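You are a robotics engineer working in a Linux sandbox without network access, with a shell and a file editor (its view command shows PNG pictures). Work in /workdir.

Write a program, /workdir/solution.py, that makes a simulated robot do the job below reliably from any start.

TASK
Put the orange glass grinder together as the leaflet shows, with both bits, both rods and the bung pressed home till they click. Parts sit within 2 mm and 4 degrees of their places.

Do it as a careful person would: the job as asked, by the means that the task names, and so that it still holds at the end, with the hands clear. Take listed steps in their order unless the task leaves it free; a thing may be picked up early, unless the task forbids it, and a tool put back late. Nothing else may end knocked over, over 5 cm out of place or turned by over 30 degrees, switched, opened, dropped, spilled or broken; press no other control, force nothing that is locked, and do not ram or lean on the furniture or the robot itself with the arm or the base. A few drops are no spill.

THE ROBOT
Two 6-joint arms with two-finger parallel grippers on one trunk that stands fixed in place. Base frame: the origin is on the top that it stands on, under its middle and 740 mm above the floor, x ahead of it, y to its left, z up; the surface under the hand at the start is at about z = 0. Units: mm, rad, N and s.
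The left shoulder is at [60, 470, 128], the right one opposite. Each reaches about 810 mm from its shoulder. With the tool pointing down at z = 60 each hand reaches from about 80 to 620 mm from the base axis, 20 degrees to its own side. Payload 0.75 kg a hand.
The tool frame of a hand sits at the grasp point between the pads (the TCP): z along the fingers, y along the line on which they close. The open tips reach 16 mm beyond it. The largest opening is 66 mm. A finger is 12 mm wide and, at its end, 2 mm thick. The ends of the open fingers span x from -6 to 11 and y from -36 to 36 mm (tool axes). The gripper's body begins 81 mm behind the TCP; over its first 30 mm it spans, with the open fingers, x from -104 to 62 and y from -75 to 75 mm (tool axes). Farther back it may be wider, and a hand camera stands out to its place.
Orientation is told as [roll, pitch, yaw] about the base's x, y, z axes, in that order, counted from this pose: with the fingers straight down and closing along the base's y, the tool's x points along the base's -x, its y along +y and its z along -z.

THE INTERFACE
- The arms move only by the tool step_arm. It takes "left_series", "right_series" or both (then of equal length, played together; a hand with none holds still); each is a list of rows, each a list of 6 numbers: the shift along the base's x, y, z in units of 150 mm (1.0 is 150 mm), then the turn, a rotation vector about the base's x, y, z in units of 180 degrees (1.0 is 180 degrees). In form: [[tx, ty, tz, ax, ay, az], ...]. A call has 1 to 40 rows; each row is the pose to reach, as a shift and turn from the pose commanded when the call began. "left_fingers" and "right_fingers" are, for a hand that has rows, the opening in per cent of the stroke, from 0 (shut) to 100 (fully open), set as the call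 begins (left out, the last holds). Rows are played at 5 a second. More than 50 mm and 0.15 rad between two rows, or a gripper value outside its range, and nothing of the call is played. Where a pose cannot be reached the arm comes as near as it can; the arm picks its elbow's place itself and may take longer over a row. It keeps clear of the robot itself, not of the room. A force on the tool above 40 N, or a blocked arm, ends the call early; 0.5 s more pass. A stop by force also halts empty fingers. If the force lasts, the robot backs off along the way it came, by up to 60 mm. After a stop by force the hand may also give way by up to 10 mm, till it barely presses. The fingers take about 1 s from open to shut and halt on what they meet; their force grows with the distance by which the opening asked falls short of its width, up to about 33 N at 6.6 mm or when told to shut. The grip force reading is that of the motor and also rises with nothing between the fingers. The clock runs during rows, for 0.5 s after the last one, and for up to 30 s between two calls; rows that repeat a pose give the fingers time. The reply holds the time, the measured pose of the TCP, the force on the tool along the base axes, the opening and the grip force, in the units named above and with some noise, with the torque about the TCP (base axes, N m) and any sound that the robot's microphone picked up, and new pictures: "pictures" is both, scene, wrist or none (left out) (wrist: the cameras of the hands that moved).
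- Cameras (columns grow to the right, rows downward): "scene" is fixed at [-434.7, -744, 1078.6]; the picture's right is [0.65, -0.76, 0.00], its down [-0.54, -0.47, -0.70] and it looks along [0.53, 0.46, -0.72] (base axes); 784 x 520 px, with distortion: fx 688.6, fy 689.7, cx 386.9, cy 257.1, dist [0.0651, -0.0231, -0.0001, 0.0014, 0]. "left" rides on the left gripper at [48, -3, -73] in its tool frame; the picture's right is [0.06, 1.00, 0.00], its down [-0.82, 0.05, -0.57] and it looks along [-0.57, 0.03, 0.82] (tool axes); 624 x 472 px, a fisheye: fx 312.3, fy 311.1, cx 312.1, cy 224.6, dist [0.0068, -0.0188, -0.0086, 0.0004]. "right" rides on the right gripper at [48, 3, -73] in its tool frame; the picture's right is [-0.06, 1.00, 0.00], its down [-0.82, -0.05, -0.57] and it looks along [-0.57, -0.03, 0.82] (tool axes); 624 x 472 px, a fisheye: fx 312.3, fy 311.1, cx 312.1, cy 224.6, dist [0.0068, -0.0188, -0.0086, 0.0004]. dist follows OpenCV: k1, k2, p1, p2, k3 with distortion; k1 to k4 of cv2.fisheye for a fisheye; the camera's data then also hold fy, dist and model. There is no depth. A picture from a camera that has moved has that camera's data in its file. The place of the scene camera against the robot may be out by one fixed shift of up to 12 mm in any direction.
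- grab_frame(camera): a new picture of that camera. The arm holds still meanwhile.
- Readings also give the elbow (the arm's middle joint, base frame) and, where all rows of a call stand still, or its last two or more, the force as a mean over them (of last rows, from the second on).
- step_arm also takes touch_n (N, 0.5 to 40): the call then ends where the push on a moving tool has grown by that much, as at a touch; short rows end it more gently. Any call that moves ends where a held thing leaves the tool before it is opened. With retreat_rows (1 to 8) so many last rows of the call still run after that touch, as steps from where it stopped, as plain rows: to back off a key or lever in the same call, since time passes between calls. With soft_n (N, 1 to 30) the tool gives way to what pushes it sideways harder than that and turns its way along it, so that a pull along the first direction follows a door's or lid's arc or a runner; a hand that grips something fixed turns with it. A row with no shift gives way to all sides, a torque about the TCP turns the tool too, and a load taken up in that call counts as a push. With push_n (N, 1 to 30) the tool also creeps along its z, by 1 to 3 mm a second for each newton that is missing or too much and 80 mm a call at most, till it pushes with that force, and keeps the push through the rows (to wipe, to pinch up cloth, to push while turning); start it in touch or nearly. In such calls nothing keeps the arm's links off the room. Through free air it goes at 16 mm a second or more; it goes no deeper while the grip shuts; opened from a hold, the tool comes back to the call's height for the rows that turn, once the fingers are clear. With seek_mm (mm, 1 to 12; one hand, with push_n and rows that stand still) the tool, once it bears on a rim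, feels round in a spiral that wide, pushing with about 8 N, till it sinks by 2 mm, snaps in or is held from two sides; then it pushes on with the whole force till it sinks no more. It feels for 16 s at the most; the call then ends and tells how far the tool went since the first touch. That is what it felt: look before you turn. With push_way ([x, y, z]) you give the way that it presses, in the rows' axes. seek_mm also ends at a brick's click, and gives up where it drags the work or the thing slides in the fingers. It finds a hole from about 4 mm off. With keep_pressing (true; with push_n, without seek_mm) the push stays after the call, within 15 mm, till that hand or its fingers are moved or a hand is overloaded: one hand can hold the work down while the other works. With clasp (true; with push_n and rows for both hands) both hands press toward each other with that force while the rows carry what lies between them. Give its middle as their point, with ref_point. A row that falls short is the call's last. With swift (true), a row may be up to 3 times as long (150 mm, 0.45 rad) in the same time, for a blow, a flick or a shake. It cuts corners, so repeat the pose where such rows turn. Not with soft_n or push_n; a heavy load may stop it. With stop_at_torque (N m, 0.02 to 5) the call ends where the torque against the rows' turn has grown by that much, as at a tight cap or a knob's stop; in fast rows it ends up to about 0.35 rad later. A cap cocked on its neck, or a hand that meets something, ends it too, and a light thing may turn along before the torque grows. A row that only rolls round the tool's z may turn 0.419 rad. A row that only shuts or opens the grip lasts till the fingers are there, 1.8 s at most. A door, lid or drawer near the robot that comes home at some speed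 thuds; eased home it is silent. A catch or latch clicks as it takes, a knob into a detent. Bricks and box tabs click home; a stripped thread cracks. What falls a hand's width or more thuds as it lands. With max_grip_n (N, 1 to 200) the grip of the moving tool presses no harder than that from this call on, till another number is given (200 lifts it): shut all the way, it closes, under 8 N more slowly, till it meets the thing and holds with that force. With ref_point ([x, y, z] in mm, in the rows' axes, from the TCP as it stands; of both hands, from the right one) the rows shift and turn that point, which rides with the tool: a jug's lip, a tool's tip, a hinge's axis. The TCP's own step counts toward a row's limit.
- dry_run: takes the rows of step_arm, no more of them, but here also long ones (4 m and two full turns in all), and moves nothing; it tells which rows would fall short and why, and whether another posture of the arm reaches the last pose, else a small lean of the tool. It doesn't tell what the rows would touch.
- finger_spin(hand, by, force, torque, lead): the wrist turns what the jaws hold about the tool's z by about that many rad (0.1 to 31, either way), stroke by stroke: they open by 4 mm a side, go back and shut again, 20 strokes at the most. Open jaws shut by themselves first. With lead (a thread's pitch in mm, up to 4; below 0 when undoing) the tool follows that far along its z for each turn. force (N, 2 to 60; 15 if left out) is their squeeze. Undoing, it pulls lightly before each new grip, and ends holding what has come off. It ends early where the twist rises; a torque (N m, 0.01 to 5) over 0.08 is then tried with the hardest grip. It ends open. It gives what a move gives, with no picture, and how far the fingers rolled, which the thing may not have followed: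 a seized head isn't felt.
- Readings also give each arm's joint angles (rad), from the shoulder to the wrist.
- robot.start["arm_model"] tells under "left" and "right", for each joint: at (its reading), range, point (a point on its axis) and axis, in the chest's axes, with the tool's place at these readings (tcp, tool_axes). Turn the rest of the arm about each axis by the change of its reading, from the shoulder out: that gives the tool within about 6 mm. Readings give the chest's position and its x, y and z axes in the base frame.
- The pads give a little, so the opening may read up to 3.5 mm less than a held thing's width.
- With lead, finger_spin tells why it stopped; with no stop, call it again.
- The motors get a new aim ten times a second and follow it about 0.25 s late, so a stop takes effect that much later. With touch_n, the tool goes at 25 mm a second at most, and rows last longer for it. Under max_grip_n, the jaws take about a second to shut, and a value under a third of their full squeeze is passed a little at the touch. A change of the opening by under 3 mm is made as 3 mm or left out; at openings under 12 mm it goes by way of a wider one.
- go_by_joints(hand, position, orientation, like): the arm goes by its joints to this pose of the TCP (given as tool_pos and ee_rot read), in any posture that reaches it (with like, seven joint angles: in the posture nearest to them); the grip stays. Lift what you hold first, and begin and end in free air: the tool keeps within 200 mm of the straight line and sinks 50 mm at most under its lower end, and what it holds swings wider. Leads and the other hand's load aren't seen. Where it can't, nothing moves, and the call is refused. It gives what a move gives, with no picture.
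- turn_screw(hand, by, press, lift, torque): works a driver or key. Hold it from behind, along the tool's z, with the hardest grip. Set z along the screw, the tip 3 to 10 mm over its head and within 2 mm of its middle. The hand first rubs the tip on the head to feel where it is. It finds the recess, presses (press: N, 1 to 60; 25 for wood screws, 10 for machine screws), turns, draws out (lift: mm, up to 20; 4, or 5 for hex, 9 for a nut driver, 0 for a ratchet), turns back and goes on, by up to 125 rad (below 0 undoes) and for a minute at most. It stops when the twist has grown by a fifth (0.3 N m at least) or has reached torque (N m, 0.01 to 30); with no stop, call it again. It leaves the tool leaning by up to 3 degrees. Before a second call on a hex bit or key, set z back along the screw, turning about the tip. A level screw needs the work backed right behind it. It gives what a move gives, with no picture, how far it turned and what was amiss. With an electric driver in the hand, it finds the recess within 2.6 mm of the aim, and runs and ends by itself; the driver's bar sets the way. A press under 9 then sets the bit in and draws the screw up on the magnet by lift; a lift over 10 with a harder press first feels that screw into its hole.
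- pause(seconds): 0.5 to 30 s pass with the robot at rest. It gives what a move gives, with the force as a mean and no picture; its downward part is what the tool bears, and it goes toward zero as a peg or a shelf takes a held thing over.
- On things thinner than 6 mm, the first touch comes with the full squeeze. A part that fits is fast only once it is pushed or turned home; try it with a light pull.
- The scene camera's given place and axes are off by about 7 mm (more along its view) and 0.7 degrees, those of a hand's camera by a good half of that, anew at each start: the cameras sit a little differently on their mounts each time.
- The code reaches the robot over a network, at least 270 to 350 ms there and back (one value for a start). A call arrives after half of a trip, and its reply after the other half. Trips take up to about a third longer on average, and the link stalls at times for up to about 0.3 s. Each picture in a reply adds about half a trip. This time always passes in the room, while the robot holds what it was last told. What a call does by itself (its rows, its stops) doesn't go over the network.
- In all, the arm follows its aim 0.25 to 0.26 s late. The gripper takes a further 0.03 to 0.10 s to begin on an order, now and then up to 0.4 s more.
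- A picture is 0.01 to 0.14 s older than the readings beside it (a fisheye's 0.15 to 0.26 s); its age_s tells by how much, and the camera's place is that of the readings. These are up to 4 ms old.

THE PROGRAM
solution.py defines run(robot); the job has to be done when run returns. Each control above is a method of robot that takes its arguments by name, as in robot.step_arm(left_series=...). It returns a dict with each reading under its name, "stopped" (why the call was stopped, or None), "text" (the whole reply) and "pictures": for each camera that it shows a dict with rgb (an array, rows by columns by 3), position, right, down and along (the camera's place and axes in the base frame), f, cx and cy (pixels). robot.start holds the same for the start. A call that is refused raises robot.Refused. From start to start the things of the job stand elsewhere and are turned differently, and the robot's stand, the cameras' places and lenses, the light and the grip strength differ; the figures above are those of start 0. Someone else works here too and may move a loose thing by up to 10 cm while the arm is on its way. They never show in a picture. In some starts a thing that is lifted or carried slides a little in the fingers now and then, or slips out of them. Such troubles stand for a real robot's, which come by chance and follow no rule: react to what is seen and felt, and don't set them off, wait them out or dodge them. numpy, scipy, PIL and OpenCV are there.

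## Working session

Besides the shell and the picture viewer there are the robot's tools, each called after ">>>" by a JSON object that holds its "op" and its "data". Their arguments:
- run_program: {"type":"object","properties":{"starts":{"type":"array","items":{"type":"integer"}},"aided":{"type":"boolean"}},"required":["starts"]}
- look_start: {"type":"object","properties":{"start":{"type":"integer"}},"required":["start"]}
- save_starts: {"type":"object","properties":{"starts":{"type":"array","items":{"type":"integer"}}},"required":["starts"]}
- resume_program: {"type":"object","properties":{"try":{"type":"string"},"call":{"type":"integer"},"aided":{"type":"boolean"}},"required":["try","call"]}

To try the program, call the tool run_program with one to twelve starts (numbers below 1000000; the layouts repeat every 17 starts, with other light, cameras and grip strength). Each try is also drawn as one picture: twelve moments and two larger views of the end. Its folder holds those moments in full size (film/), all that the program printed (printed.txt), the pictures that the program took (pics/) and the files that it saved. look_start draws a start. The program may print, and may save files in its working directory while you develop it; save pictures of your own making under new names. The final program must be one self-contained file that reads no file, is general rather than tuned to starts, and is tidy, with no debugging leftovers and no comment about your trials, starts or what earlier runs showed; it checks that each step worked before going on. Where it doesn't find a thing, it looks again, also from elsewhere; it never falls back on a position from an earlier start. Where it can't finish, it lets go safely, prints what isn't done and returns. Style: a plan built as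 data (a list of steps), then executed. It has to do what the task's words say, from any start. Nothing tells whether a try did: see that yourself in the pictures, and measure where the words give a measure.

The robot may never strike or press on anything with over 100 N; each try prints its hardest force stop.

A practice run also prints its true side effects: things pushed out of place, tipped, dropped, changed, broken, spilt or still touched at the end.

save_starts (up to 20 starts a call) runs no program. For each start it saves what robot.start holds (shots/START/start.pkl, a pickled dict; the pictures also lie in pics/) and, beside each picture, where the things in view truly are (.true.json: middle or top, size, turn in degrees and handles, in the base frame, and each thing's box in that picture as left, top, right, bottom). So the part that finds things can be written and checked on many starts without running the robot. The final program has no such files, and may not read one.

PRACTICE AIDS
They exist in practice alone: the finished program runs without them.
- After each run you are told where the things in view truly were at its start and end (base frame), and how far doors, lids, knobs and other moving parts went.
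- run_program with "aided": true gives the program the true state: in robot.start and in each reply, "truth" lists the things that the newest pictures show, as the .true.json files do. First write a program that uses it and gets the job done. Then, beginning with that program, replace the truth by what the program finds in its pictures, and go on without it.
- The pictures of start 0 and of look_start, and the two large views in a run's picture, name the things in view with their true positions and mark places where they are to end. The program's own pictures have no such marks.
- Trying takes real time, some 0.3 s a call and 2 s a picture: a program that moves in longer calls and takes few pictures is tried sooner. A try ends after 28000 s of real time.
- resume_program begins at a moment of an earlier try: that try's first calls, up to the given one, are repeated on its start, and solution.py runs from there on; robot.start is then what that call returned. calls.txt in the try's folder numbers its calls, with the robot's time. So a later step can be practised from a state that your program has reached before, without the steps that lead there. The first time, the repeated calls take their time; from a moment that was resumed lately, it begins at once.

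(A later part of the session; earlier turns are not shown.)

```bash
cd /workdir/dev; wc -l p??_*.py; cat p80_job.py
```

```text
    82 p00_head.py
   156 p10_shape.py
   175 p15_parts.py
   265 p20_picture.py
    43 p30_hand.py
   159 p40_arm.py
   137 p50_belief.py
   276 p55_view.py
   112 p60_room.py
   277 p70_rig.py
   150 p75_grips.py
   492 p80_job.py
  2324 total


# ------------------------------------------------------------------ the job

# A part goes onto another thing at a seat, straight down from `rise` above it. On the way it can catch at the
# heights `rims`; there it is moved round in circles as wide as `stir`. From within `short` of the seat, a loose
# part settles by itself, and one that `clicks` is pressed home.
Part = collections.namedtuple("Part", "name onto seat rise rims stir short clicks")
PARTS = {part.name: part for part in [
    Part("pan", "base", (0, -15, TOP), 86, (52.5, 21.5, 6), 6, 4.5, False),
    Part("grid", "pan", (0, 0, LEDGE), 68, (33.5, 6.3), 6, 4.5, False),
    Part("bung", "grid", (36, -40, PLATE - 7), 45, (7,), 2.5, 7.5, True),
    Part("sponge", "grid", (0, 37.5, 3.6 - LEDGE), 58, (22,), 0, 11, False),
    Part("large bit", "base", (*SHAFT, TOP + 22), 66, (30.5,), 5, 18, True),
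    Part("small bit", "base", (*SHAFT, TOP + 44.6), 56, (8,), 3, 9, True),
    Part("first rod", "base", (SOCKET_X, SOCKET_Y, TOP - 14), 70, (14,), 5, 6, True),
    Part("second rod", "base", (-SOCKET_X, SOCKET_Y, TOP - 14), 70, (14,), 5, 6, True),
    Part("shield", "base", (0, SOCKET_Y, TOP + 10), 86, (51,), 6, 11, False),
]}
ATTEMPTS = 12


def seat_of(rig, part):
    return rig.belief.where(part.onto) @ frame(part.seat)


def home_of(rig, name):
    """Where the thing belongs on the motor base, if all under it stand in the middle of their play."""
    return home_of(rig, PARTS[name].onto) @ frame(PARTS[name].seat) if name in PARTS else rig.belief.where(name)


def off_seat(rig, part):
    """How far the part is from its seat: sideways, upward, and turned from the nearest of its like turns."""
    T, kind = inverse(seat_of(rig, part)) @ rig.belief.where(part.name), KINDS[part.name]
    turned = min(np.linalg.norm(offset(T, spin)[3:]) for spin in kind.turns) if kind.repeats else angle_between(T[:3, 2], EZ)
    return np.hypot(*T[:2, 3]), T[2, 3], turned / DEG


def off_middle(rig, part):
    """How far the part is from where it belongs on the motor base, shift and turn taken together, in mm."""
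    d = offset(home_of(rig, part.name), rig.belief.where(part.name))
    return np.hypot(*d[:2]) + abs(d[5]) * KINDS[part.name].size.max() / 4


def entered(rig, part):
    """Whether the part is a push fit that stands in its place already, so that pressing is all that is left to do."""
    sideways, height, turned = off_seat(rig, part)
    if sideways > 6:
        rig.fast.discard(part.name)
    return part.name in rig.fast or part.clicks and sideways < 2 and height < 3.5 and turned < 10


def search_for(rig, names):
    """Looks for those of the things that haven't been seen yet, and tells which are still missing."""
    unseen = {"stand" if name in ON_STAND else name for name in names} - set(rig.belief.things())
    return rig.survey(unseen) if unseen else []


def look_at_base(rig):
    """Takes a close look at the motor base and at what is on it."""
    rig.belief.shake()
    rig.locate(rig.nearer_hand(rig.belief.where("base")[:3, 3]), "base")


def check_hold(rig, hand, name, marks):
    """Looks at the held thing and the marks, and tells whether one of the marks was seen."""
    b = rig.belief
    if rig.arms[hand].opening < rig.grips[hand].narrowest:
        raise Trouble("it slipped out of the fingers")
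    b.loosen(name, spread(0.15, 0.05, 0.15, 0.1, 0.2, 0.1), b.where(hand, name) @ PAD)
    seen = rig.look(hand, marks + [name]).seen
    if name not in seen or marks and marks[0] not in seen: print("      only", seen)  #D
    return any(mark in seen for mark in marks)


def take_hold(rig, name, carry, rise):
    """Comes down on the thing by sight and grips it."""
    b, hand, grips = rig.belief, carry.hand, carry.grips

    def goal():
        return b.where(name) @ carry.grip

    def look():
        if name not in rig.look(hand, [name]).seen:
            raise Trouble("lost sight of it on the way down")

    rig.go(hand, b.joints_for(hand, raised(goal(), rise)), grips.opening)
    rig.close_in(hand, hand, goal, rise, 20, look)
    if not any(rig.lower(hand, hand, raised(goal(), 3), 1.5) for _ in range(2)):
        raise Trouble("the fingers met something")
    look()
    rig.lower(hand, hand, goal(), 0.6)
    print("   grasp", np.round(rig.miss(hand, goal()), 2))  #D
    rig.hold(hand, 8, opening=0, max_grip_n=grips.force)
    if not grips.narrowest < rig.arms[hand].opening < grips.width + 2.5:
        rig.hold(hand, 6, opening=grips.opening)
        raise Trouble("the fingers missed it")
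    b.hang(name, hand)
    rig.grips[hand], pad = grips, carry.grip @ PAD
    b.loosen(name, spread(0.3, 2, 0.3, 2, 0.7, 3), pad)
    pinch = np.diag(1 / np.square([np.inf, 0.15, np.inf, 0.4 * DEG, np.inf, 0.4 * DEG]))
    b.observe(name, hand, inverse(carry.grip), riding(pad).T @ pinch @ riding(pad))


def fetch(rig, part):
    """Takes a close look at the part and grips it with the hand that suits best."""
    b, name, hand = rig.belief, part.name, None
    for missing in search_for(rig, (name, part.onto)):
        raise Trouble(f"can't find the {missing}")
    carry = plan_carry(rig, name, seat_of(rig, part), part.rise)
    for _ in range(3):
        if hand is None or carry.hand not in (hand, None):
            hand = carry.hand or rig.nearer_hand(b.where(name)[:3, 3])
            rig.locate(hand, name, b.joints_for(hand, b.where(name) @ carry.grip) if carry.hand else None)
            carry = plan_carry(rig, name, seat_of(rig, part), part.rise, hand)
            if carry.hand: print(name, carry.hand, round(carry.cost, 2), "tilt", round(np.degrees(np.arcsin(carry.grip[2, 0]))), "at", (carry.grip @ PAD)[:3, 3].round(), "w", carry.grips.width, carry.stopover is not None)  #D
    if np.isinf(carry.cost):
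        raise Trouble("no way to take hold of it")
    rig.park(but=carry.hand)
    take_hold(rig, name, carry, part.rise)


def pick_up(rig, part):
    """Lifts the gripped part and looks how it sits in the fingers."""
    hand = rig.holder(part.name)
    rig.lift(hand, part.rise)
    rig.belief.loosen(hand, rig.belief.BEND)
    check_hold(rig, hand, part.name, [])


def let_go(rig, hand, name, parent, rise):
    """Opens the fingers and lifts them clear."""
    b = rig.belief
    rig.hold(hand, 6, opening=rig.grips[hand].opening)
    b.hang(name, parent)
    b.loosen(name, spread(0.7, 0.7, 1, 1, 1, 1))
    if parent in b.seated:
        b.loosen(parent, b.PLAY)
    rig.lift(hand, min(rise, 60))


def set_down(rig, name, carry, rise):
    """Stands the held thing on the table."""
    b, hand, pose = rig.belief, carry.hand, carry.stopover @ carry.spin
    rig.go(hand, b.joints_for(hand, raised(pose, 40) @ b.where(hand, name)))
    rig.close_in(hand, name, lambda: pose, 40, 3, lambda: check_hold(rig, hand, name, []))
    rig.lower(hand, name, raised(pose, -20))
    rig.ease(hand)
    let_go(rig, hand, name, None, rise)


def hand_over(rig, part):
    """Holds the part upright for the other hand, which takes it from above."""
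    giver = rig.holder(part.name)
    q, carry = plan_handover(rig, part.name, seat_of(rig, part), part.rise)
    print("   hand over", giver, round(carry.cost, 2), q.round(2))  #D
    if np.isinf(carry.cost):
        raise Trouble("no way to hand it over")
    rig.go(giver, q)
    check_hold(rig, giver, part.name, [])
    take_hold(rig, part.name, carry, part.rise)
    rig.hold(giver, 6, opening=rig.grips[giver].opening)
    rig.slide(giver, giver, rig.belief.where(giver) @ frame(-35 * EZ))
    rig.go(giver, PARKED)


class Fitting:
    """One go at getting a held part into its seat, where it is to have that spin about its own axis."""

    EIGHTHS = np.arange(9) * np.pi / 4
    CIRCLE = np.vstack([np.c_[np.cos(EIGHTHS), np.sin(EIGHTHS), 0.003 * np.sin(2 * EIGHTHS)], np.zeros((2, 3))])

    def __init__(self, rig, part, spin=np.eye(4)):
        self.rig, self.part, self.name, self.hand, self.spin = rig, part, part.name, rig.holder(part.name), spin
        self.marks = ["base"] + ["grid"] * ("grid" in rig.belief.seated)

    def goal(self, height=0):
        return raised(seat_of(self.rig, self.part) @ self.spin, height)

    def height(self):
        return off_seat(self.rig, self.part)[1]

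    def move(self, shifts, drop=0.0, push=0.0):
        """Plays small shifts of the part, and tells why if they were stopped."""
        return self.rig.play(self.hand, self.rig.steps(self.hand, self.name, np.array(shifts), drop, push))

    def look(self, also=()):
        return check_hold(self.rig, self.hand, self.name, [*self.marks, *also])

    def look_in_touch(self):
        """In touch, the arm may have bent, the part swivelled in the fingers, and a loose thing under it slid."""
        b, (sideways, height, _) = self.rig.belief, off_seat(self.rig, self.part)
        if self.part.clicks and sideways < 9 and height < -6:  # it can't sink so low: the fingers have slid down it
            b.place(self.name, inverse(b.where(self.hand)) @ self.goal(1), self.hand, spread(1.5, 1.5, 3, 2, 2, 0.5))
        b.loosen(self.hand, b.BEND / 4)
        b.loosen(self.name, spread(0, 0, 0.3, 0, 1.5, 0), b.where(self.hand, self.name) @ PAD)
        if self.part.onto in b.seated:
            b.loosen(self.part.onto, b.PLAY)
        return self.look()

    def set_upright(self):
        """A push fit whose foot has caught swivels in the fingers; taking the grip back over the foot sets it upright."""
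        b, hand = self.rig.belief, self.hand
        T, grip = b.where(self.name), b.where(hand) @ PAD
        across = unit(np.cross(grip[:3, 1], EZ))
        lean, lever = T[:3, 2] @ across, (inverse(T) @ grip)[2, 3]
        overhang = np.sign(lean) * (apply(T, lever * EZ) - self.goal()[:3, 3]) @ across
        if self.part.clicks and abs(lean) > 4.5 * DEG and lever > 3 and (self.name not in self.rig.fast or overhang > 0.4):
            way = -np.sign(lean) * across
            for _ in range(14):
                self.move([0.6 * way] * 2)
                moved = (b.where(hand) @ PAD - grip)[:3, 3] @ way
                if moved > abs(lean) * lever - 0.2:
                    break
            b.pose[self.name] = inverse(b.where(hand)) @ frame(T[:3, 3], turn(np.cross(EZ, way) * moved / lever) @ T[:3, :3])
            self.look_in_touch()
            print("   upright", np.round((lean / DEG, lever, _, moved), 1), np.round(off_seat(self.rig, self.part), 1))  #D

    def line_up(self):
        """Makes sure that the seat is still where it was, and brings the part over it."""
        rig, hand = self.rig, self.hand

        def above():
            return self.goal(self.part.rise) @ rig.belief.where(hand, self.name)

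        rig.belief.shake()
        rig.go(hand, rig.vantage(hand, self.part.onto, above()))
        if not self.look({self.part.onto} - set(self.marks)):
            print("   mark not seen")  #D
            rig.locate(hand, "base")
        rig.go(hand, rig.belief.joints_for(hand, above()))

    def work_in(self):
        """Brings the part down from over its seat. Where it sticks on the way, it is lifted off and let down anew."""
        rig, part = self.rig, self.part
        for top in (part.rise, part.rims[0] + 28, part.rims[0] + 28):
            rig.close_in(self.hand, self.name, self.goal, top, part.rims[0] + 11, self.look)
            self.let_down()
            print("   felt", np.round(off_seat(rig, part), 1), rig.arms[self.hand].force)  #D
            rig.ease(self.hand)
            self.look_in_touch()
            sideways, height, turned = off_seat(rig, part)
            print("   seen", np.round((sideways, height, turned), 1), "CLICK" * (self.name in rig.fast))  #D
            if self.name in rig.fast or -5 < height < part.short and sideways < 4 and turned < 8:
                return
            rig.lift(self.hand, max(10, part.rims[0] + 28 - height))
        raise Trouble("it didn't go in")

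    def let_down(self):
        """Centres the part anew over each rim, and lowers it till something bears it."""
        lower = functools.partial(self.rig.lower, self.hand, self.name)
        for rim in self.part.rims:
            if lower(self.goal(rim + 5), 1.0):
                self.look()
                lower(self.goal(rim + 2.5), 0.45)
                print("   rim", rim, np.round(self.rig.miss(self.name, self.goal(rim)), 2))  #D
                lower(self.goal(rim - 4), np.inf)
            if not self.stir(rim):
                return
        lower(self.goal(-8), np.inf if self.part.onto in self.rig.belief.seated else None)

    def circle(self, radius, push, drop=0.0, middle=0.0):
        """Moves the part once round in a circle, and pushes it down so many N harder."""
        stopped = self.move(radius * self.CIRCLE + middle, drop, push)
        self.look_in_touch()
        print("   circle", radius, push, np.round(off_seat(self.rig, self.part), 1), self.rig.arms[self.hand].force, "CLICK" * (self.name in self.rig.fast), stopped or "")  #D
        self.set_upright()
        return not stopped

    def stir(self, rim):
        """While the part rests on the rim, moves it round the seat's axis in ever wider circles. Tells whether it sank."""
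        self.look_in_touch()
        self.set_upright()
        for radius in (1.5, 2, 2.5, 3, 3.5, 4, 5, 6):
            middle = steering(self.rig.belief.where(self.name), self.goal())
            sideways, height, _ = off_seat(self.rig, self.part)
            if radius > self.part.stir or height < rim - 2 or sideways > 7 or not self.circle(radius, 1, middle=middle):
                break
        return self.height() < rim - 2

    def settle(self):
        """A flat part with one edge down may have the other on a rim; drawn toward its low side, it drops in when let go."""
        T = self.rig.belief.where(self.name)
        if np.abs(T[2, :2]) @ KINDS[self.name].size[:2] > 4:
            print("   draw")  #D
            self.move(np.outer(np.r_[1:6, 5, 5], unit(T[:3, 2] * (1, 1, 0))))
            self.rig.ease(self.hand)

    def press(self):
        """Pushes straight down ever harder, rocking the part a little. It goes on for a while after the click,
        since that sets the part straight. A part that is right down has clicked, heard or not."""
        rig, lowest, hardest, after = self.rig, self.height() + 1, 0, 0
        for count in range(13):
            (_, height, turned), fast = off_seat(rig, self.part), self.name in rig.fast
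            force = rig.arms[self.hand].force
            hardest = max(hardest, force[2], np.linalg.norm(force) - (2 if fast else 6))
            if fast and hardest + 3 * after > 24 and turned < 2.5 and count > 2 or not fast and height > 4 and turned > 12:
                break
            if not self.circle(1.3, 4 * (hardest < 27 and after < 4), np.clip(lowest - height, 0, 8)):
                break
            lowest, after = min(lowest, height), after + fast
        _, height, turned = off_seat(rig, self.part)
        if height < 1.6 and turned < 4:
            rig.fast.add(self.name)
        rig.ease(self.hand)
        if self.name not in rig.fast:
            rig.lift(self.hand, self.part.rims[0] + 11)
            raise Trouble("it didn't click")

    def draw_to_middle(self):
        """Slides the part on its seat to where it belongs on the motor base."""
        rig = self.rig
        for _ in range(4):
            seen = self.look_in_touch()
            print("   middle", seen, np.round(offset(home_of(rig, self.name), rig.belief.where(self.name)) / [1, 1, 1, DEG, DEG, DEG], 2))  #D
            if not seen or off_middle(rig, self.part) < 0.5:
                break
            for _ in range(3):
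                self.move([steering(rig.belief.where(self.name), home_of(rig, self.name))] * 2)
        rig.ease(self.hand)


def sits(rig, part, hand):
    """Whether the part is seen on its seat: from where the hand is, or else from better places."""
    b, name, used = rig.belief, part.name, []
    for limit in (1.5, 2.0, 2.6):
        if used:
            b.loosen(name, spread(1, 1, 1, 1.5, 1.5, 1.5))
            q = rig.viewpoint(hand, name, 140, used[-1], used)
            rig.go(hand, used[-1] if q is None else q, 66)
        used.append(rig.arms[hand].joints)
        seen = name in rig.look(hand, ["base", name]).seen
        sideways, height, turned = off_seat(rig, part)
        print("   after", seen, np.round(off_seat(rig, part), 2))  #D
        corner = abs(height - 0.6) + np.abs(b.where(name)[2, :2]) @ KINDS[name].size[:2] / 2
        if seen and max(0.9 * sideways, 0.7 * corner, 0.75 * turned) < limit:
            return True
    return False


def leave_seated(rig, part, fitting):
    """Gets the part down the last bit of its way, lets go and checks the outcome."""
    if part.clicks:
        fitting.press()
    else:
        fitting.settle()
    let_go(rig, fitting.hand, part.name, part.onto, part.rise)
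    if not sits(rig, part, fitting.hand):
        raise Trouble("it doesn't sit right")


def back_off(rig):
    """After trouble: notes what has left the fingers, lets go of what is fast or seated, and lifts the hands clear."""
    b = rig.belief
    for hand in sorted(HANDS, key=lambda hand: rig.held(hand) is not None):
        arm, part = rig.arms[hand], PARTS.get(rig.held(hand))
        if part:
            rig.hold(hand, 3)
        if part and (part.name in rig.fast or part.name in rig.done):
            let_go(rig, hand, part.name, part.onto, 30)
        elif part and arm.opening < rig.grips[hand].narrowest:
            if off_seat(rig, part)[0] < 12:
                b.place(part.name, frame(part.seat), part.onto, spread(1, 1, 3, 3, 3, 3))
            else:
                T = b.where(part.name)
                T = level(T, frame(EZ * b.tops(T[None, :3, 3], [part.name])))
                b.place(part.name, T, None, lying(T, 30, 30))
        with contextlib.suppress(Trouble):
            for _ in range(4):
                if rig.room(hand).clearance(arm.joints[None], rig.spheres(hand))[0] < 15:
                    rig.lift(hand, 30)


def note(rig, part, trouble):
    """Tells of the trouble, and shuns the posture in which it came about."""
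    print(f"{part.name}: {trouble}")
    for hand, arm in rig.arms.items():
        if np.abs(arm.joints - PARKED).max() > 0.1:
            rig.shunned[hand].append(arm.joints)


def put_in(rig, part):
    """Gets a part to its seat, and tells whether the job can go on. Where something goes wrong
    it tries anew; a part that is fast is set straight twice at most."""
    name, tries, mends = part.name, 0, 0
    for attempt in range(ATTEMPTS):
        try:
            if attempt:
                back_off(rig)
            if mends > 2:
                break
            if not rig.holder(name):
                fetch(rig, part)
                if entered(rig, part):
                    spin = frame(rotation=level(rig.belief.where(name, part.onto), np.eye(4))[:3, :3])
                    leave_seated(rig, part, Fitting(rig, part, spin))
                    rig.done.add(name)
                    break
                pick_up(rig, part)
                tries = 0
            if name == "shield" and rig.grips[rig.holder(name)].endwise:  # lying flat, it offers no other grip
                hand_over(rig, part)
            carry = plan_carry(rig, name, seat_of(rig, part) if tries < 2 else None, part.rise)
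            if np.isinf(carry.cost):
                raise Trouble("no way to put it down")
            if carry.stopover is not None:
                set_down(rig, name, carry, part.rise)
                continue
            fitting, tries = Fitting(rig, part, carry.spin), tries + 1
            fitting.line_up()
            fitting.work_in()
            leave_seated(rig, part, fitting)
            rig.done.add(name)
            break
        except Trouble as trouble:
            note(rig, part, trouble)
            mends += name in rig.fast
    return name in rig.done or name in rig.fast and not rig.holder(name)


def centre(rig, part, limit):
    """The pan and the grid have too much play together; a part that stands so many mm off the middle is drawn there."""
    for attempt in range(4):
        try:
            back_off(rig)
            rig.belief.seat(part.name, frame(part.seat), part.onto)
            look_at_base(rig)
            print("   off middle", np.round(offset(home_of(rig, part.name), rig.belief.where(part.name)) / [1, 1, 1, DEG, DEG, DEG], 2), round(off_middle(rig, part), 2))  #D
            if off_middle(rig, part) < limit or attempt > 1:
                break
            fetch(rig, part)
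            del rig.belief.seated[part.name]
            Fitting(rig, part).draw_to_middle()
        except Trouble as trouble:
            note(rig, part, trouble)
    return not rig.holder(part.name)


def finish(rig):
    """Puts down whatever is still held, and takes the hands clear."""
    for _ in range(3):
        try:
            back_off(rig)
            for name in filter(None, map(rig.held, HANDS)):
                carry = plan_carry(rig, name, None, 50)
                if np.isfinite(carry.cost):
                    set_down(rig, name, carry, 50)
            return rig.park()
        except Trouble as trouble:
            print(f"clearing away: {trouble}")


def look_round(rig):
    """Finds what is on the table, and takes a close look at the motor base."""
    for _ in range(3):
        try:
            missing = search_for(rig, KINDS)
            if "base" not in missing:
                look_at_base(rig)
            if not missing:
                return
        except Trouble as trouble:
            print(f"looking round: {trouble}")


PLAN = [
    (put_in, "pan"),
    (put_in, "grid"),
    (put_in, "bung"),
    (centre, "grid", 0.75),
    (put_in, "sponge"),
    (centre, "grid", 1.3),
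    (put_in, "large bit"),
    (put_in, "small bit"),
    (centre, "grid", 1.2),
    (put_in, "first rod"),
    (put_in, "second rod"),
    (put_in, "shield"),
]


def run(robot):
    rig = Rig(robot)
    look_round(rig)
    for action, name, *details in PLAN:
        part, rig.shunned = PARTS[name], {hand: [] for hand in HANDS}
        if not action(rig, part, *details):
            break
        rig.belief.seat(name, frame(part.seat), part.onto)
    finish(rig)
    missing = [name for name in PARTS if name not in rig.done]
    print("not done: " + ", ".join(missing) if missing else "the grinder is put together")
```

```bash
cd /workdir/dev; cat p70_rig.py
```

```text
# ------------------------------------------------------------------ moving and looking

PARKED = over(0, 230, 320)
# Postures from which the table is looked over: waist (degrees inward), reach, lean (degrees).
LOOKOUTS = [(40, 200, 0), (55, 400, 0), (95, 200, 0), (10, 400, 0), (35, 350, 20), (-15, 200, 0), (75, 330, 0)]


class Trouble(Exception):
    """Something went otherwise than meant."""


def raised(T, height):
    return frame(EZ * height) @ T


def steering(T, goal):
    """A small shift (x, y, turn about z) that takes a frame most of the way to a pose near it."""
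    error = (np.kron(np.eye(2), T[:3, :3]) @ offset(T, goal))[[0, 1, 5]]
    return np.clip(0.75 * error, (-2, -2, -0.01), (2, 2, 0.01))


class Rig:
    """The arms and their cameras, with all that is believed about the table."""

    def __init__(self, robot):
        self.robot, self.arms = robot, {hand: Arm(robot, hand) for hand in HANDS}
        self.belief = Belief(self.arms.values())
        self.table, self.shunned = {hand: [] for hand in HANDS}, {hand: [] for hand in HANDS}
        self.grips, self.pictures, self.twists = {}, {}, itertools.cycle((0, 0.5, -0.5))
        self.fast, self.done = set(), set()  # the parts that have clicked, and those that were seen to sit well
        for hand, arm in self.arms.items():
            mount = camera_mount([Picture(robot.start["pictures"][hand])], arm.side, arm.opening)
            self.belief.place(hand + " camera", mount, hand, spread(0.3, 0.3, 0.3, 0.2, 0.2, 0.2))

    def held(self, hand):
        return next((name for name in self.belief.things() if self.belief.parent[name] == hand), None)

    def holder(self, name):
        parent = self.belief.parent.get(name)
        return parent if parent in HANDS else None

    @staticmethod
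    def nearer_hand(spot):
        return HANDS[int(spot[1] < 0)]

    def room(self, hand, but=(), extra=(), other=None):
        """What the hand has to keep clear of, with the other arm where it is or at other joint angles."""
        arm = self.arms[HANDS[hand == "left"]]
        elbow, wrist, T = self.belief.links_at(arm.name, arm.joints if other is None else other)
        balls = [(*p, 55) for p in np.linspace(elbow, wrist, 5)]
        balls += [(*apply(T, (-20, 0, -125)), 115), (*apply(T, (0, 0, -35)), 62)]
        things = [(KINDS[name].shape, self.belief.where(name)) for name in self.belief.things()
                  if name not in but and name != self.held(hand)]
        return Room(self.belief, hand, things + list(extra), np.array(balls))

    def spheres(self, hand, opening=0):
        """The hand and what it holds, as spheres in the tool's axes."""
        spheres, name = hand_spheres(max(opening, self.arms[hand].opening)), self.held(hand)
        if name:
            body = body_spheres(KINDS[name].shape)
            spheres = np.vstack([spheres, np.c_[apply(self.belief.where(name, hand), body[:, :3]), body[:, 3]]])
        return spheres

    def update(self, hand):
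        """Takes in the arm's readings, and what was heard of the thing that it holds."""
        arm = self.arms[hand]
        self.belief.track(arm)
        while arm.heard:
            sound = arm.heard.pop(0)
            if "pop" in sound:
                self.fast.discard(self.held(hand))
            if "snap" in sound or "click" in sound:
                self.fast.add(self.held(hand))

    def follow(self, hand, path, **options):
        """Moves along the path of joint angles."""
        self.arms[hand].regain_aim()
        stopped = self.arms[hand].follow(path, **options)
        self.update(hand)
        if stopped:
            raise Trouble(stopped)

    def play(self, hand, steps, **options):
        """Plays small steps of the joints from the present aim."""
        arm = self.arms[hand]
        stopped = arm.send(arm.aim + steps, **options)
        self.update(hand)
        return stopped

    def hold(self, hand, rows, **options):
        return self.play(hand, np.zeros((rows, 6)), **options)

    def ease(self, hand):
        """Takes the strain off the joints, so that the hand neither presses nor springs away when it lets go."""
        self.arms[hand].lose_aim()
        self.arms[hand].regain_aim()
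        self.update(hand)
        self.belief.loosen(hand, self.belief.BEND / 2)

    def go(self, hand, goal, opening=None):
        """Travels through free air to these joint angles."""
        if np.abs(goal - self.arms[hand].joints).max() > 0.04:
            path = self.room(hand).route(self.arms[hand].joints, goal, self.spheres(hand, opening or 0))
            if path is None:
                raise Trouble(f"the {hand} arm has no free way")
            self.follow(hand, paced(path, 30 if self.held(hand) else 42), opening=opening)
        elif opening is not None:
            self.hold(hand, 4, opening=opening)

    def slide(self, hand, name, pose, pace=6.0):
        """Moves the hand, or what it holds, straight to a pose at so many mm a row."""
        start = self.belief.where(name)
        d = offset(start, pose)
        rows = int(max(np.linalg.norm(d[:3]), 100 * np.linalg.norm(d[3:])) / pace) + 1
        poses = np.array([nudge(start, share * d) for share in np.r_[np.arange(1, rows) / (rows - 0.6), 1]])
        path = self.belief.joints_for(hand, poses @ self.belief.where(hand, name))
        jumps = np.diff(np.vstack([self.arms[hand].joints, path]), axis=0)
        if np.any((path < LOW) | (path > HIGH)) or np.abs(jumps).max() > 0.4:
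            raise Trouble(f"the {hand} arm can't go straight there")
        self.follow(hand, path)

    def lift(self, hand, height):
        self.slide(hand, hand, raised(self.belief.where(hand), height))

    def miss(self, name, pose):
        """How far the frame is from a pose: sideways and upward in mm, and turned in degrees."""
        T = self.belief.where(name)
        return np.linalg.norm((T - pose)[:2, 3]), (T - pose)[2, 3], np.linalg.norm(offset(T, pose)[3:]) / DEG

    def steps(self, hand, name, shifts, drop=0.0, push=0.0):
        """Turns of the aim that shift the frame by (x, y, turn about z), let it down by so many mm and make it press
        straight down with so many N more. The shoulder and the elbow stick most, so they have no part in the shift."""
        b, fine = self.belief, [0, 3, 4, 5]
        rates = np.kron(np.eye(2), b.where(name)[:3, :3]) @ riding(b.where(name, hand)) @ jacobian(self.arms[hand].joints)
        weights = np.array([1, 1, 0.3, 30, 30, KINDS[name].size.max() / 2 if name in KINDS and KINDS[name].repeats else 10])
        steer = np.zeros((6, 6))
        steer[fine] = np.linalg.pinv(weights[:, None] * rates[:, fine], rcond=0.005) * weights
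        return shifts @ steer[:, [0, 1, 5]].T + np.linalg.solve(rates, -drop * np.eye(6)[2]) - push * rates[2] / STIFFNESS

    def lower(self, hand, name, pose, within=None):
        """After a move downward: lets the hand, or what it holds, on down to a pose in small steps, steering
        it to within so many mm if that is asked. Tells whether it got there before something bore it."""
        lost = waits = 0
        while lost < np.select(self.arms[hand].force[2] > np.array([9, 3.5]), [0.5, 4.5], 9):
            sideways, height, _ = self.miss(name, pose)
            if height < 1 and (within is None or sideways < within or waits > 5):
                return True
            drop = 0 if height < 1 else min(height, np.clip(height / 4, 2.5, 7))
            step = self.steps(hand, name, steering(self.belief.where(name), pose) * (within is not None), drop)
            stopped = self.play(hand, np.array([step, step]))
            if stopped:
                raise Trouble(stopped)
            lost, waits = max(0, lost + 0.7 * drop - (height - self.miss(name, pose)[1])), waits + (drop == 0)
        return False

    def close_in(self, hand, name, goal, top, last, look):
        """From the top height over a goal, comes down by sight till the hand, or what it holds, stands true at the last."""
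        look()
        for start in ((top + last) / 2, last + 14, last + 14):
            for height in (start, last):
                fall = self.miss(name, raised(goal(), height))[1]
                self.slide(hand, name, raised(goal(), height))
                look()
            sideways, height, turned = self.miss(name, raised(goal(), last))
            print("   close", name, np.round((fall, sideways, height, turned), 2))  #D
            if fall > 4 and sideways < 3.5 and height > -5 and turned < 1.5:
                break

    def view(self, hand):
        """A new picture, with its colours set right by those of the table."""
        data = self.robot.grab_frame(camera=hand)["pictures"][hand]
        if len(self.table[hand]) < 4:
            rgb = np.asarray(data["rgb"], float).reshape(-1, 3)[::7]
            self.table[hand].append(rgb[(rgb[:, 1] > 1.2 * rgb[:, 0] + 3) & (rgb[:, 2] > 1.15 * rgb[:, 0])])
        picture = Picture(data, COLOURS["table"][:3] / np.median(np.vstack(self.table[hand]), 0))
        opening = self.grips[hand].width if self.held(hand) else self.arms[hand].opening
        mask_fingers(picture, self.belief.pose[hand + " camera"], opening)
        self.pictures[hand] = picture
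        return View(self.belief, hand, picture)

    def look(self, hand, wanted=()):
        """Takes a picture and learns from the wanted things and from the large ones near by."""
        view = self.view(hand)
        marks = [name for name in ("base", "grid", "pan", "stand") if name in self.belief.things() and name not in wanted]
        view.seen = [name for name in marks + list(wanted) if view.follow(name, 0.01 if name in wanted else 0.3)]
        return view

    def survey(self, wanted):
        """Looks over the table from ever more places till the wanted things are found anew, and then closely
        at the spots that might be them. Tells what is still missing."""
        missing, hints, twist = [name for name in KINDS if name in wanted], [], next(self.twists) * np.eye(6)[5]

        def scan(hand, q):
            self.go(hand, q, None if self.held(hand) else 66)
            view = self.look(hand)
            missing[:] = [name for name in missing if not view.find(name)]
            return view.hints

        self.park()
        for (waist, reach, lean), (hand, arm) in itertools.product(LOOKOUTS, self.arms.items()):
            if missing:
                hints += scan(hand, over(-arm.side * waist, reach, 320, lean) + twist)
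                if reach > 250:
                    self.go(hand, PARKED)
        visited = []
        for _, name, spot in sorted(hints, key=lambda hint: -hint[0]):
            if name in missing and len(visited) < 6 and all(np.linalg.norm(spot - other) > 50 for other in visited):
                hand = self.nearer_hand(spot)
                self.park(but=hand)
                q = self.viewpoint(hand, name, 170, PARKED, [], spot)
                if q is not None:
                    visited.append(spot)
                    scan(hand, q)
        self.park()
        return missing

    def park(self, but=None):
        for hand in HANDS:
            if hand != but:
                self.go(hand, PARKED)

    def viewpoint(self, hand, name, distance, near, used, spot=None):
        """Joint angles with a free view of the thing, or of a spot where it might be; near some, unlike those used."""
        b, room = self.belief, self.room(hand)
        spot, mount = apply(b.where(name), KINDS[name].middle) if spot is None else spot, b.pose[hand + " camera"]
        aimed = inverse(frame(apply(mount, (distance + 0.6 * KINDS[name].size.max()) * np.array([0, -0.27, 0.96]))))
        tools = np.array([frame(spot, turn(EZ * heading * DEG) @ turn(-EY * lean * DEG) @ DOWN) @ aimed
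                          for heading, lean in itertools.product(range(0, 360, 15), (0, 15, 30, 45))])
        q, eyes = b.joints_for(hand, tools), (tools @ mount)[:, :3, 3]
        cost = strain(q) + 0.3 * np.abs(q - near).sum(1) + np.abs(tools[:, 2, 2] + 0.96)
        cost += np.where(room.clearance(q, self.spheres(hand, 66)) > 25, 0, np.inf)
        between = eyes[:, None] + np.linspace(0, 0.9, 16)[:, None] * (spot - eyes)[:, None]
        cost += 0.5 * np.maximum(0, 8 - self.room(hand, [name] + b.riders(name)).gaps(between, 0).min(1))
        for other in used:
            cost += 3 * np.exp(-np.sum((q - other) ** 2, 1))
        return q[cost.argmin()] if np.isfinite(cost.min()) else None

    def vantage(self, hand, name, tool):
        """Joint angles that put the tool as near that pose as gives a fair view of the thing past what the hand holds."""
        b, held, rated = self.belief, self.held(hand), []
        shifts = np.array(list(itertools.product(range(-120, 121, 30), range(-120, 121, 30), (0, 40))))
        tools = np.array([frame(shift) @ tool for shift in shifts])
        q = b.joints_for(hand, tools)
        costs = np.linalg.norm(shifts, axis=1) / 200 + 0.2 * strain(q)
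        costs += np.where(self.room(hand).clearance(q, self.spheres(hand)) > np.where(shifts.any(1), 15, -np.inf), 0, np.inf)
        for i in np.argsort(costs):
            if rated and costs[i] >= min(rated)[0]:
                break
            back = inverse(tools[i] @ b.pose[hand + " camera"])
            load = [(KINDS[held].shape, b.where(held, hand + " camera"))]
            share = Patch(self.pictures[hand], KINDS[name].shape, back @ b.where(name), load).rate()[2]
            rated.append((costs[i] + 3 * max(0, 0.4 - share), i))
        return q[min(rated)[1]]

    def locate(self, hand, name, near=None):
        """Takes a close look at the thing from near these joint angles; if it has gone, looks for it from elsewhere."""
        self.park(but=hand)
        b, used, near = self.belief, [], self.arms[hand].joints if near is None else near
        for attempt, distance in enumerate((150, 190, 280, 170, 230)):
            under = next((thing for thing in ("base", "stand") if name in b.riders(thing)), None)
            if attempt == 3 and self.survey([under if under == "stand" else name]):
                raise Trouble(f"can't find the {name}")
            q = self.viewpoint(hand, name, distance, near, used + self.shunned[hand])
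            if q is None:
                continue
            used.append(q)
            self.go(hand, q, None if self.held(hand) else 66)
            before, view = b.where(name), self.look(hand, [name] if under else [])
            found = name in view.seen if under else view.find(name) or name in view.seen
            if found or under and (view.find(under) and view.follow(name, 0.01) or view.find(name)):
                if distance < 200 and np.linalg.norm((b.where(name) - before)[:3, 3]) < 40:
                    return
                used = []
        if used:
            raise Trouble(f"can't get a close look at the {name}")
```

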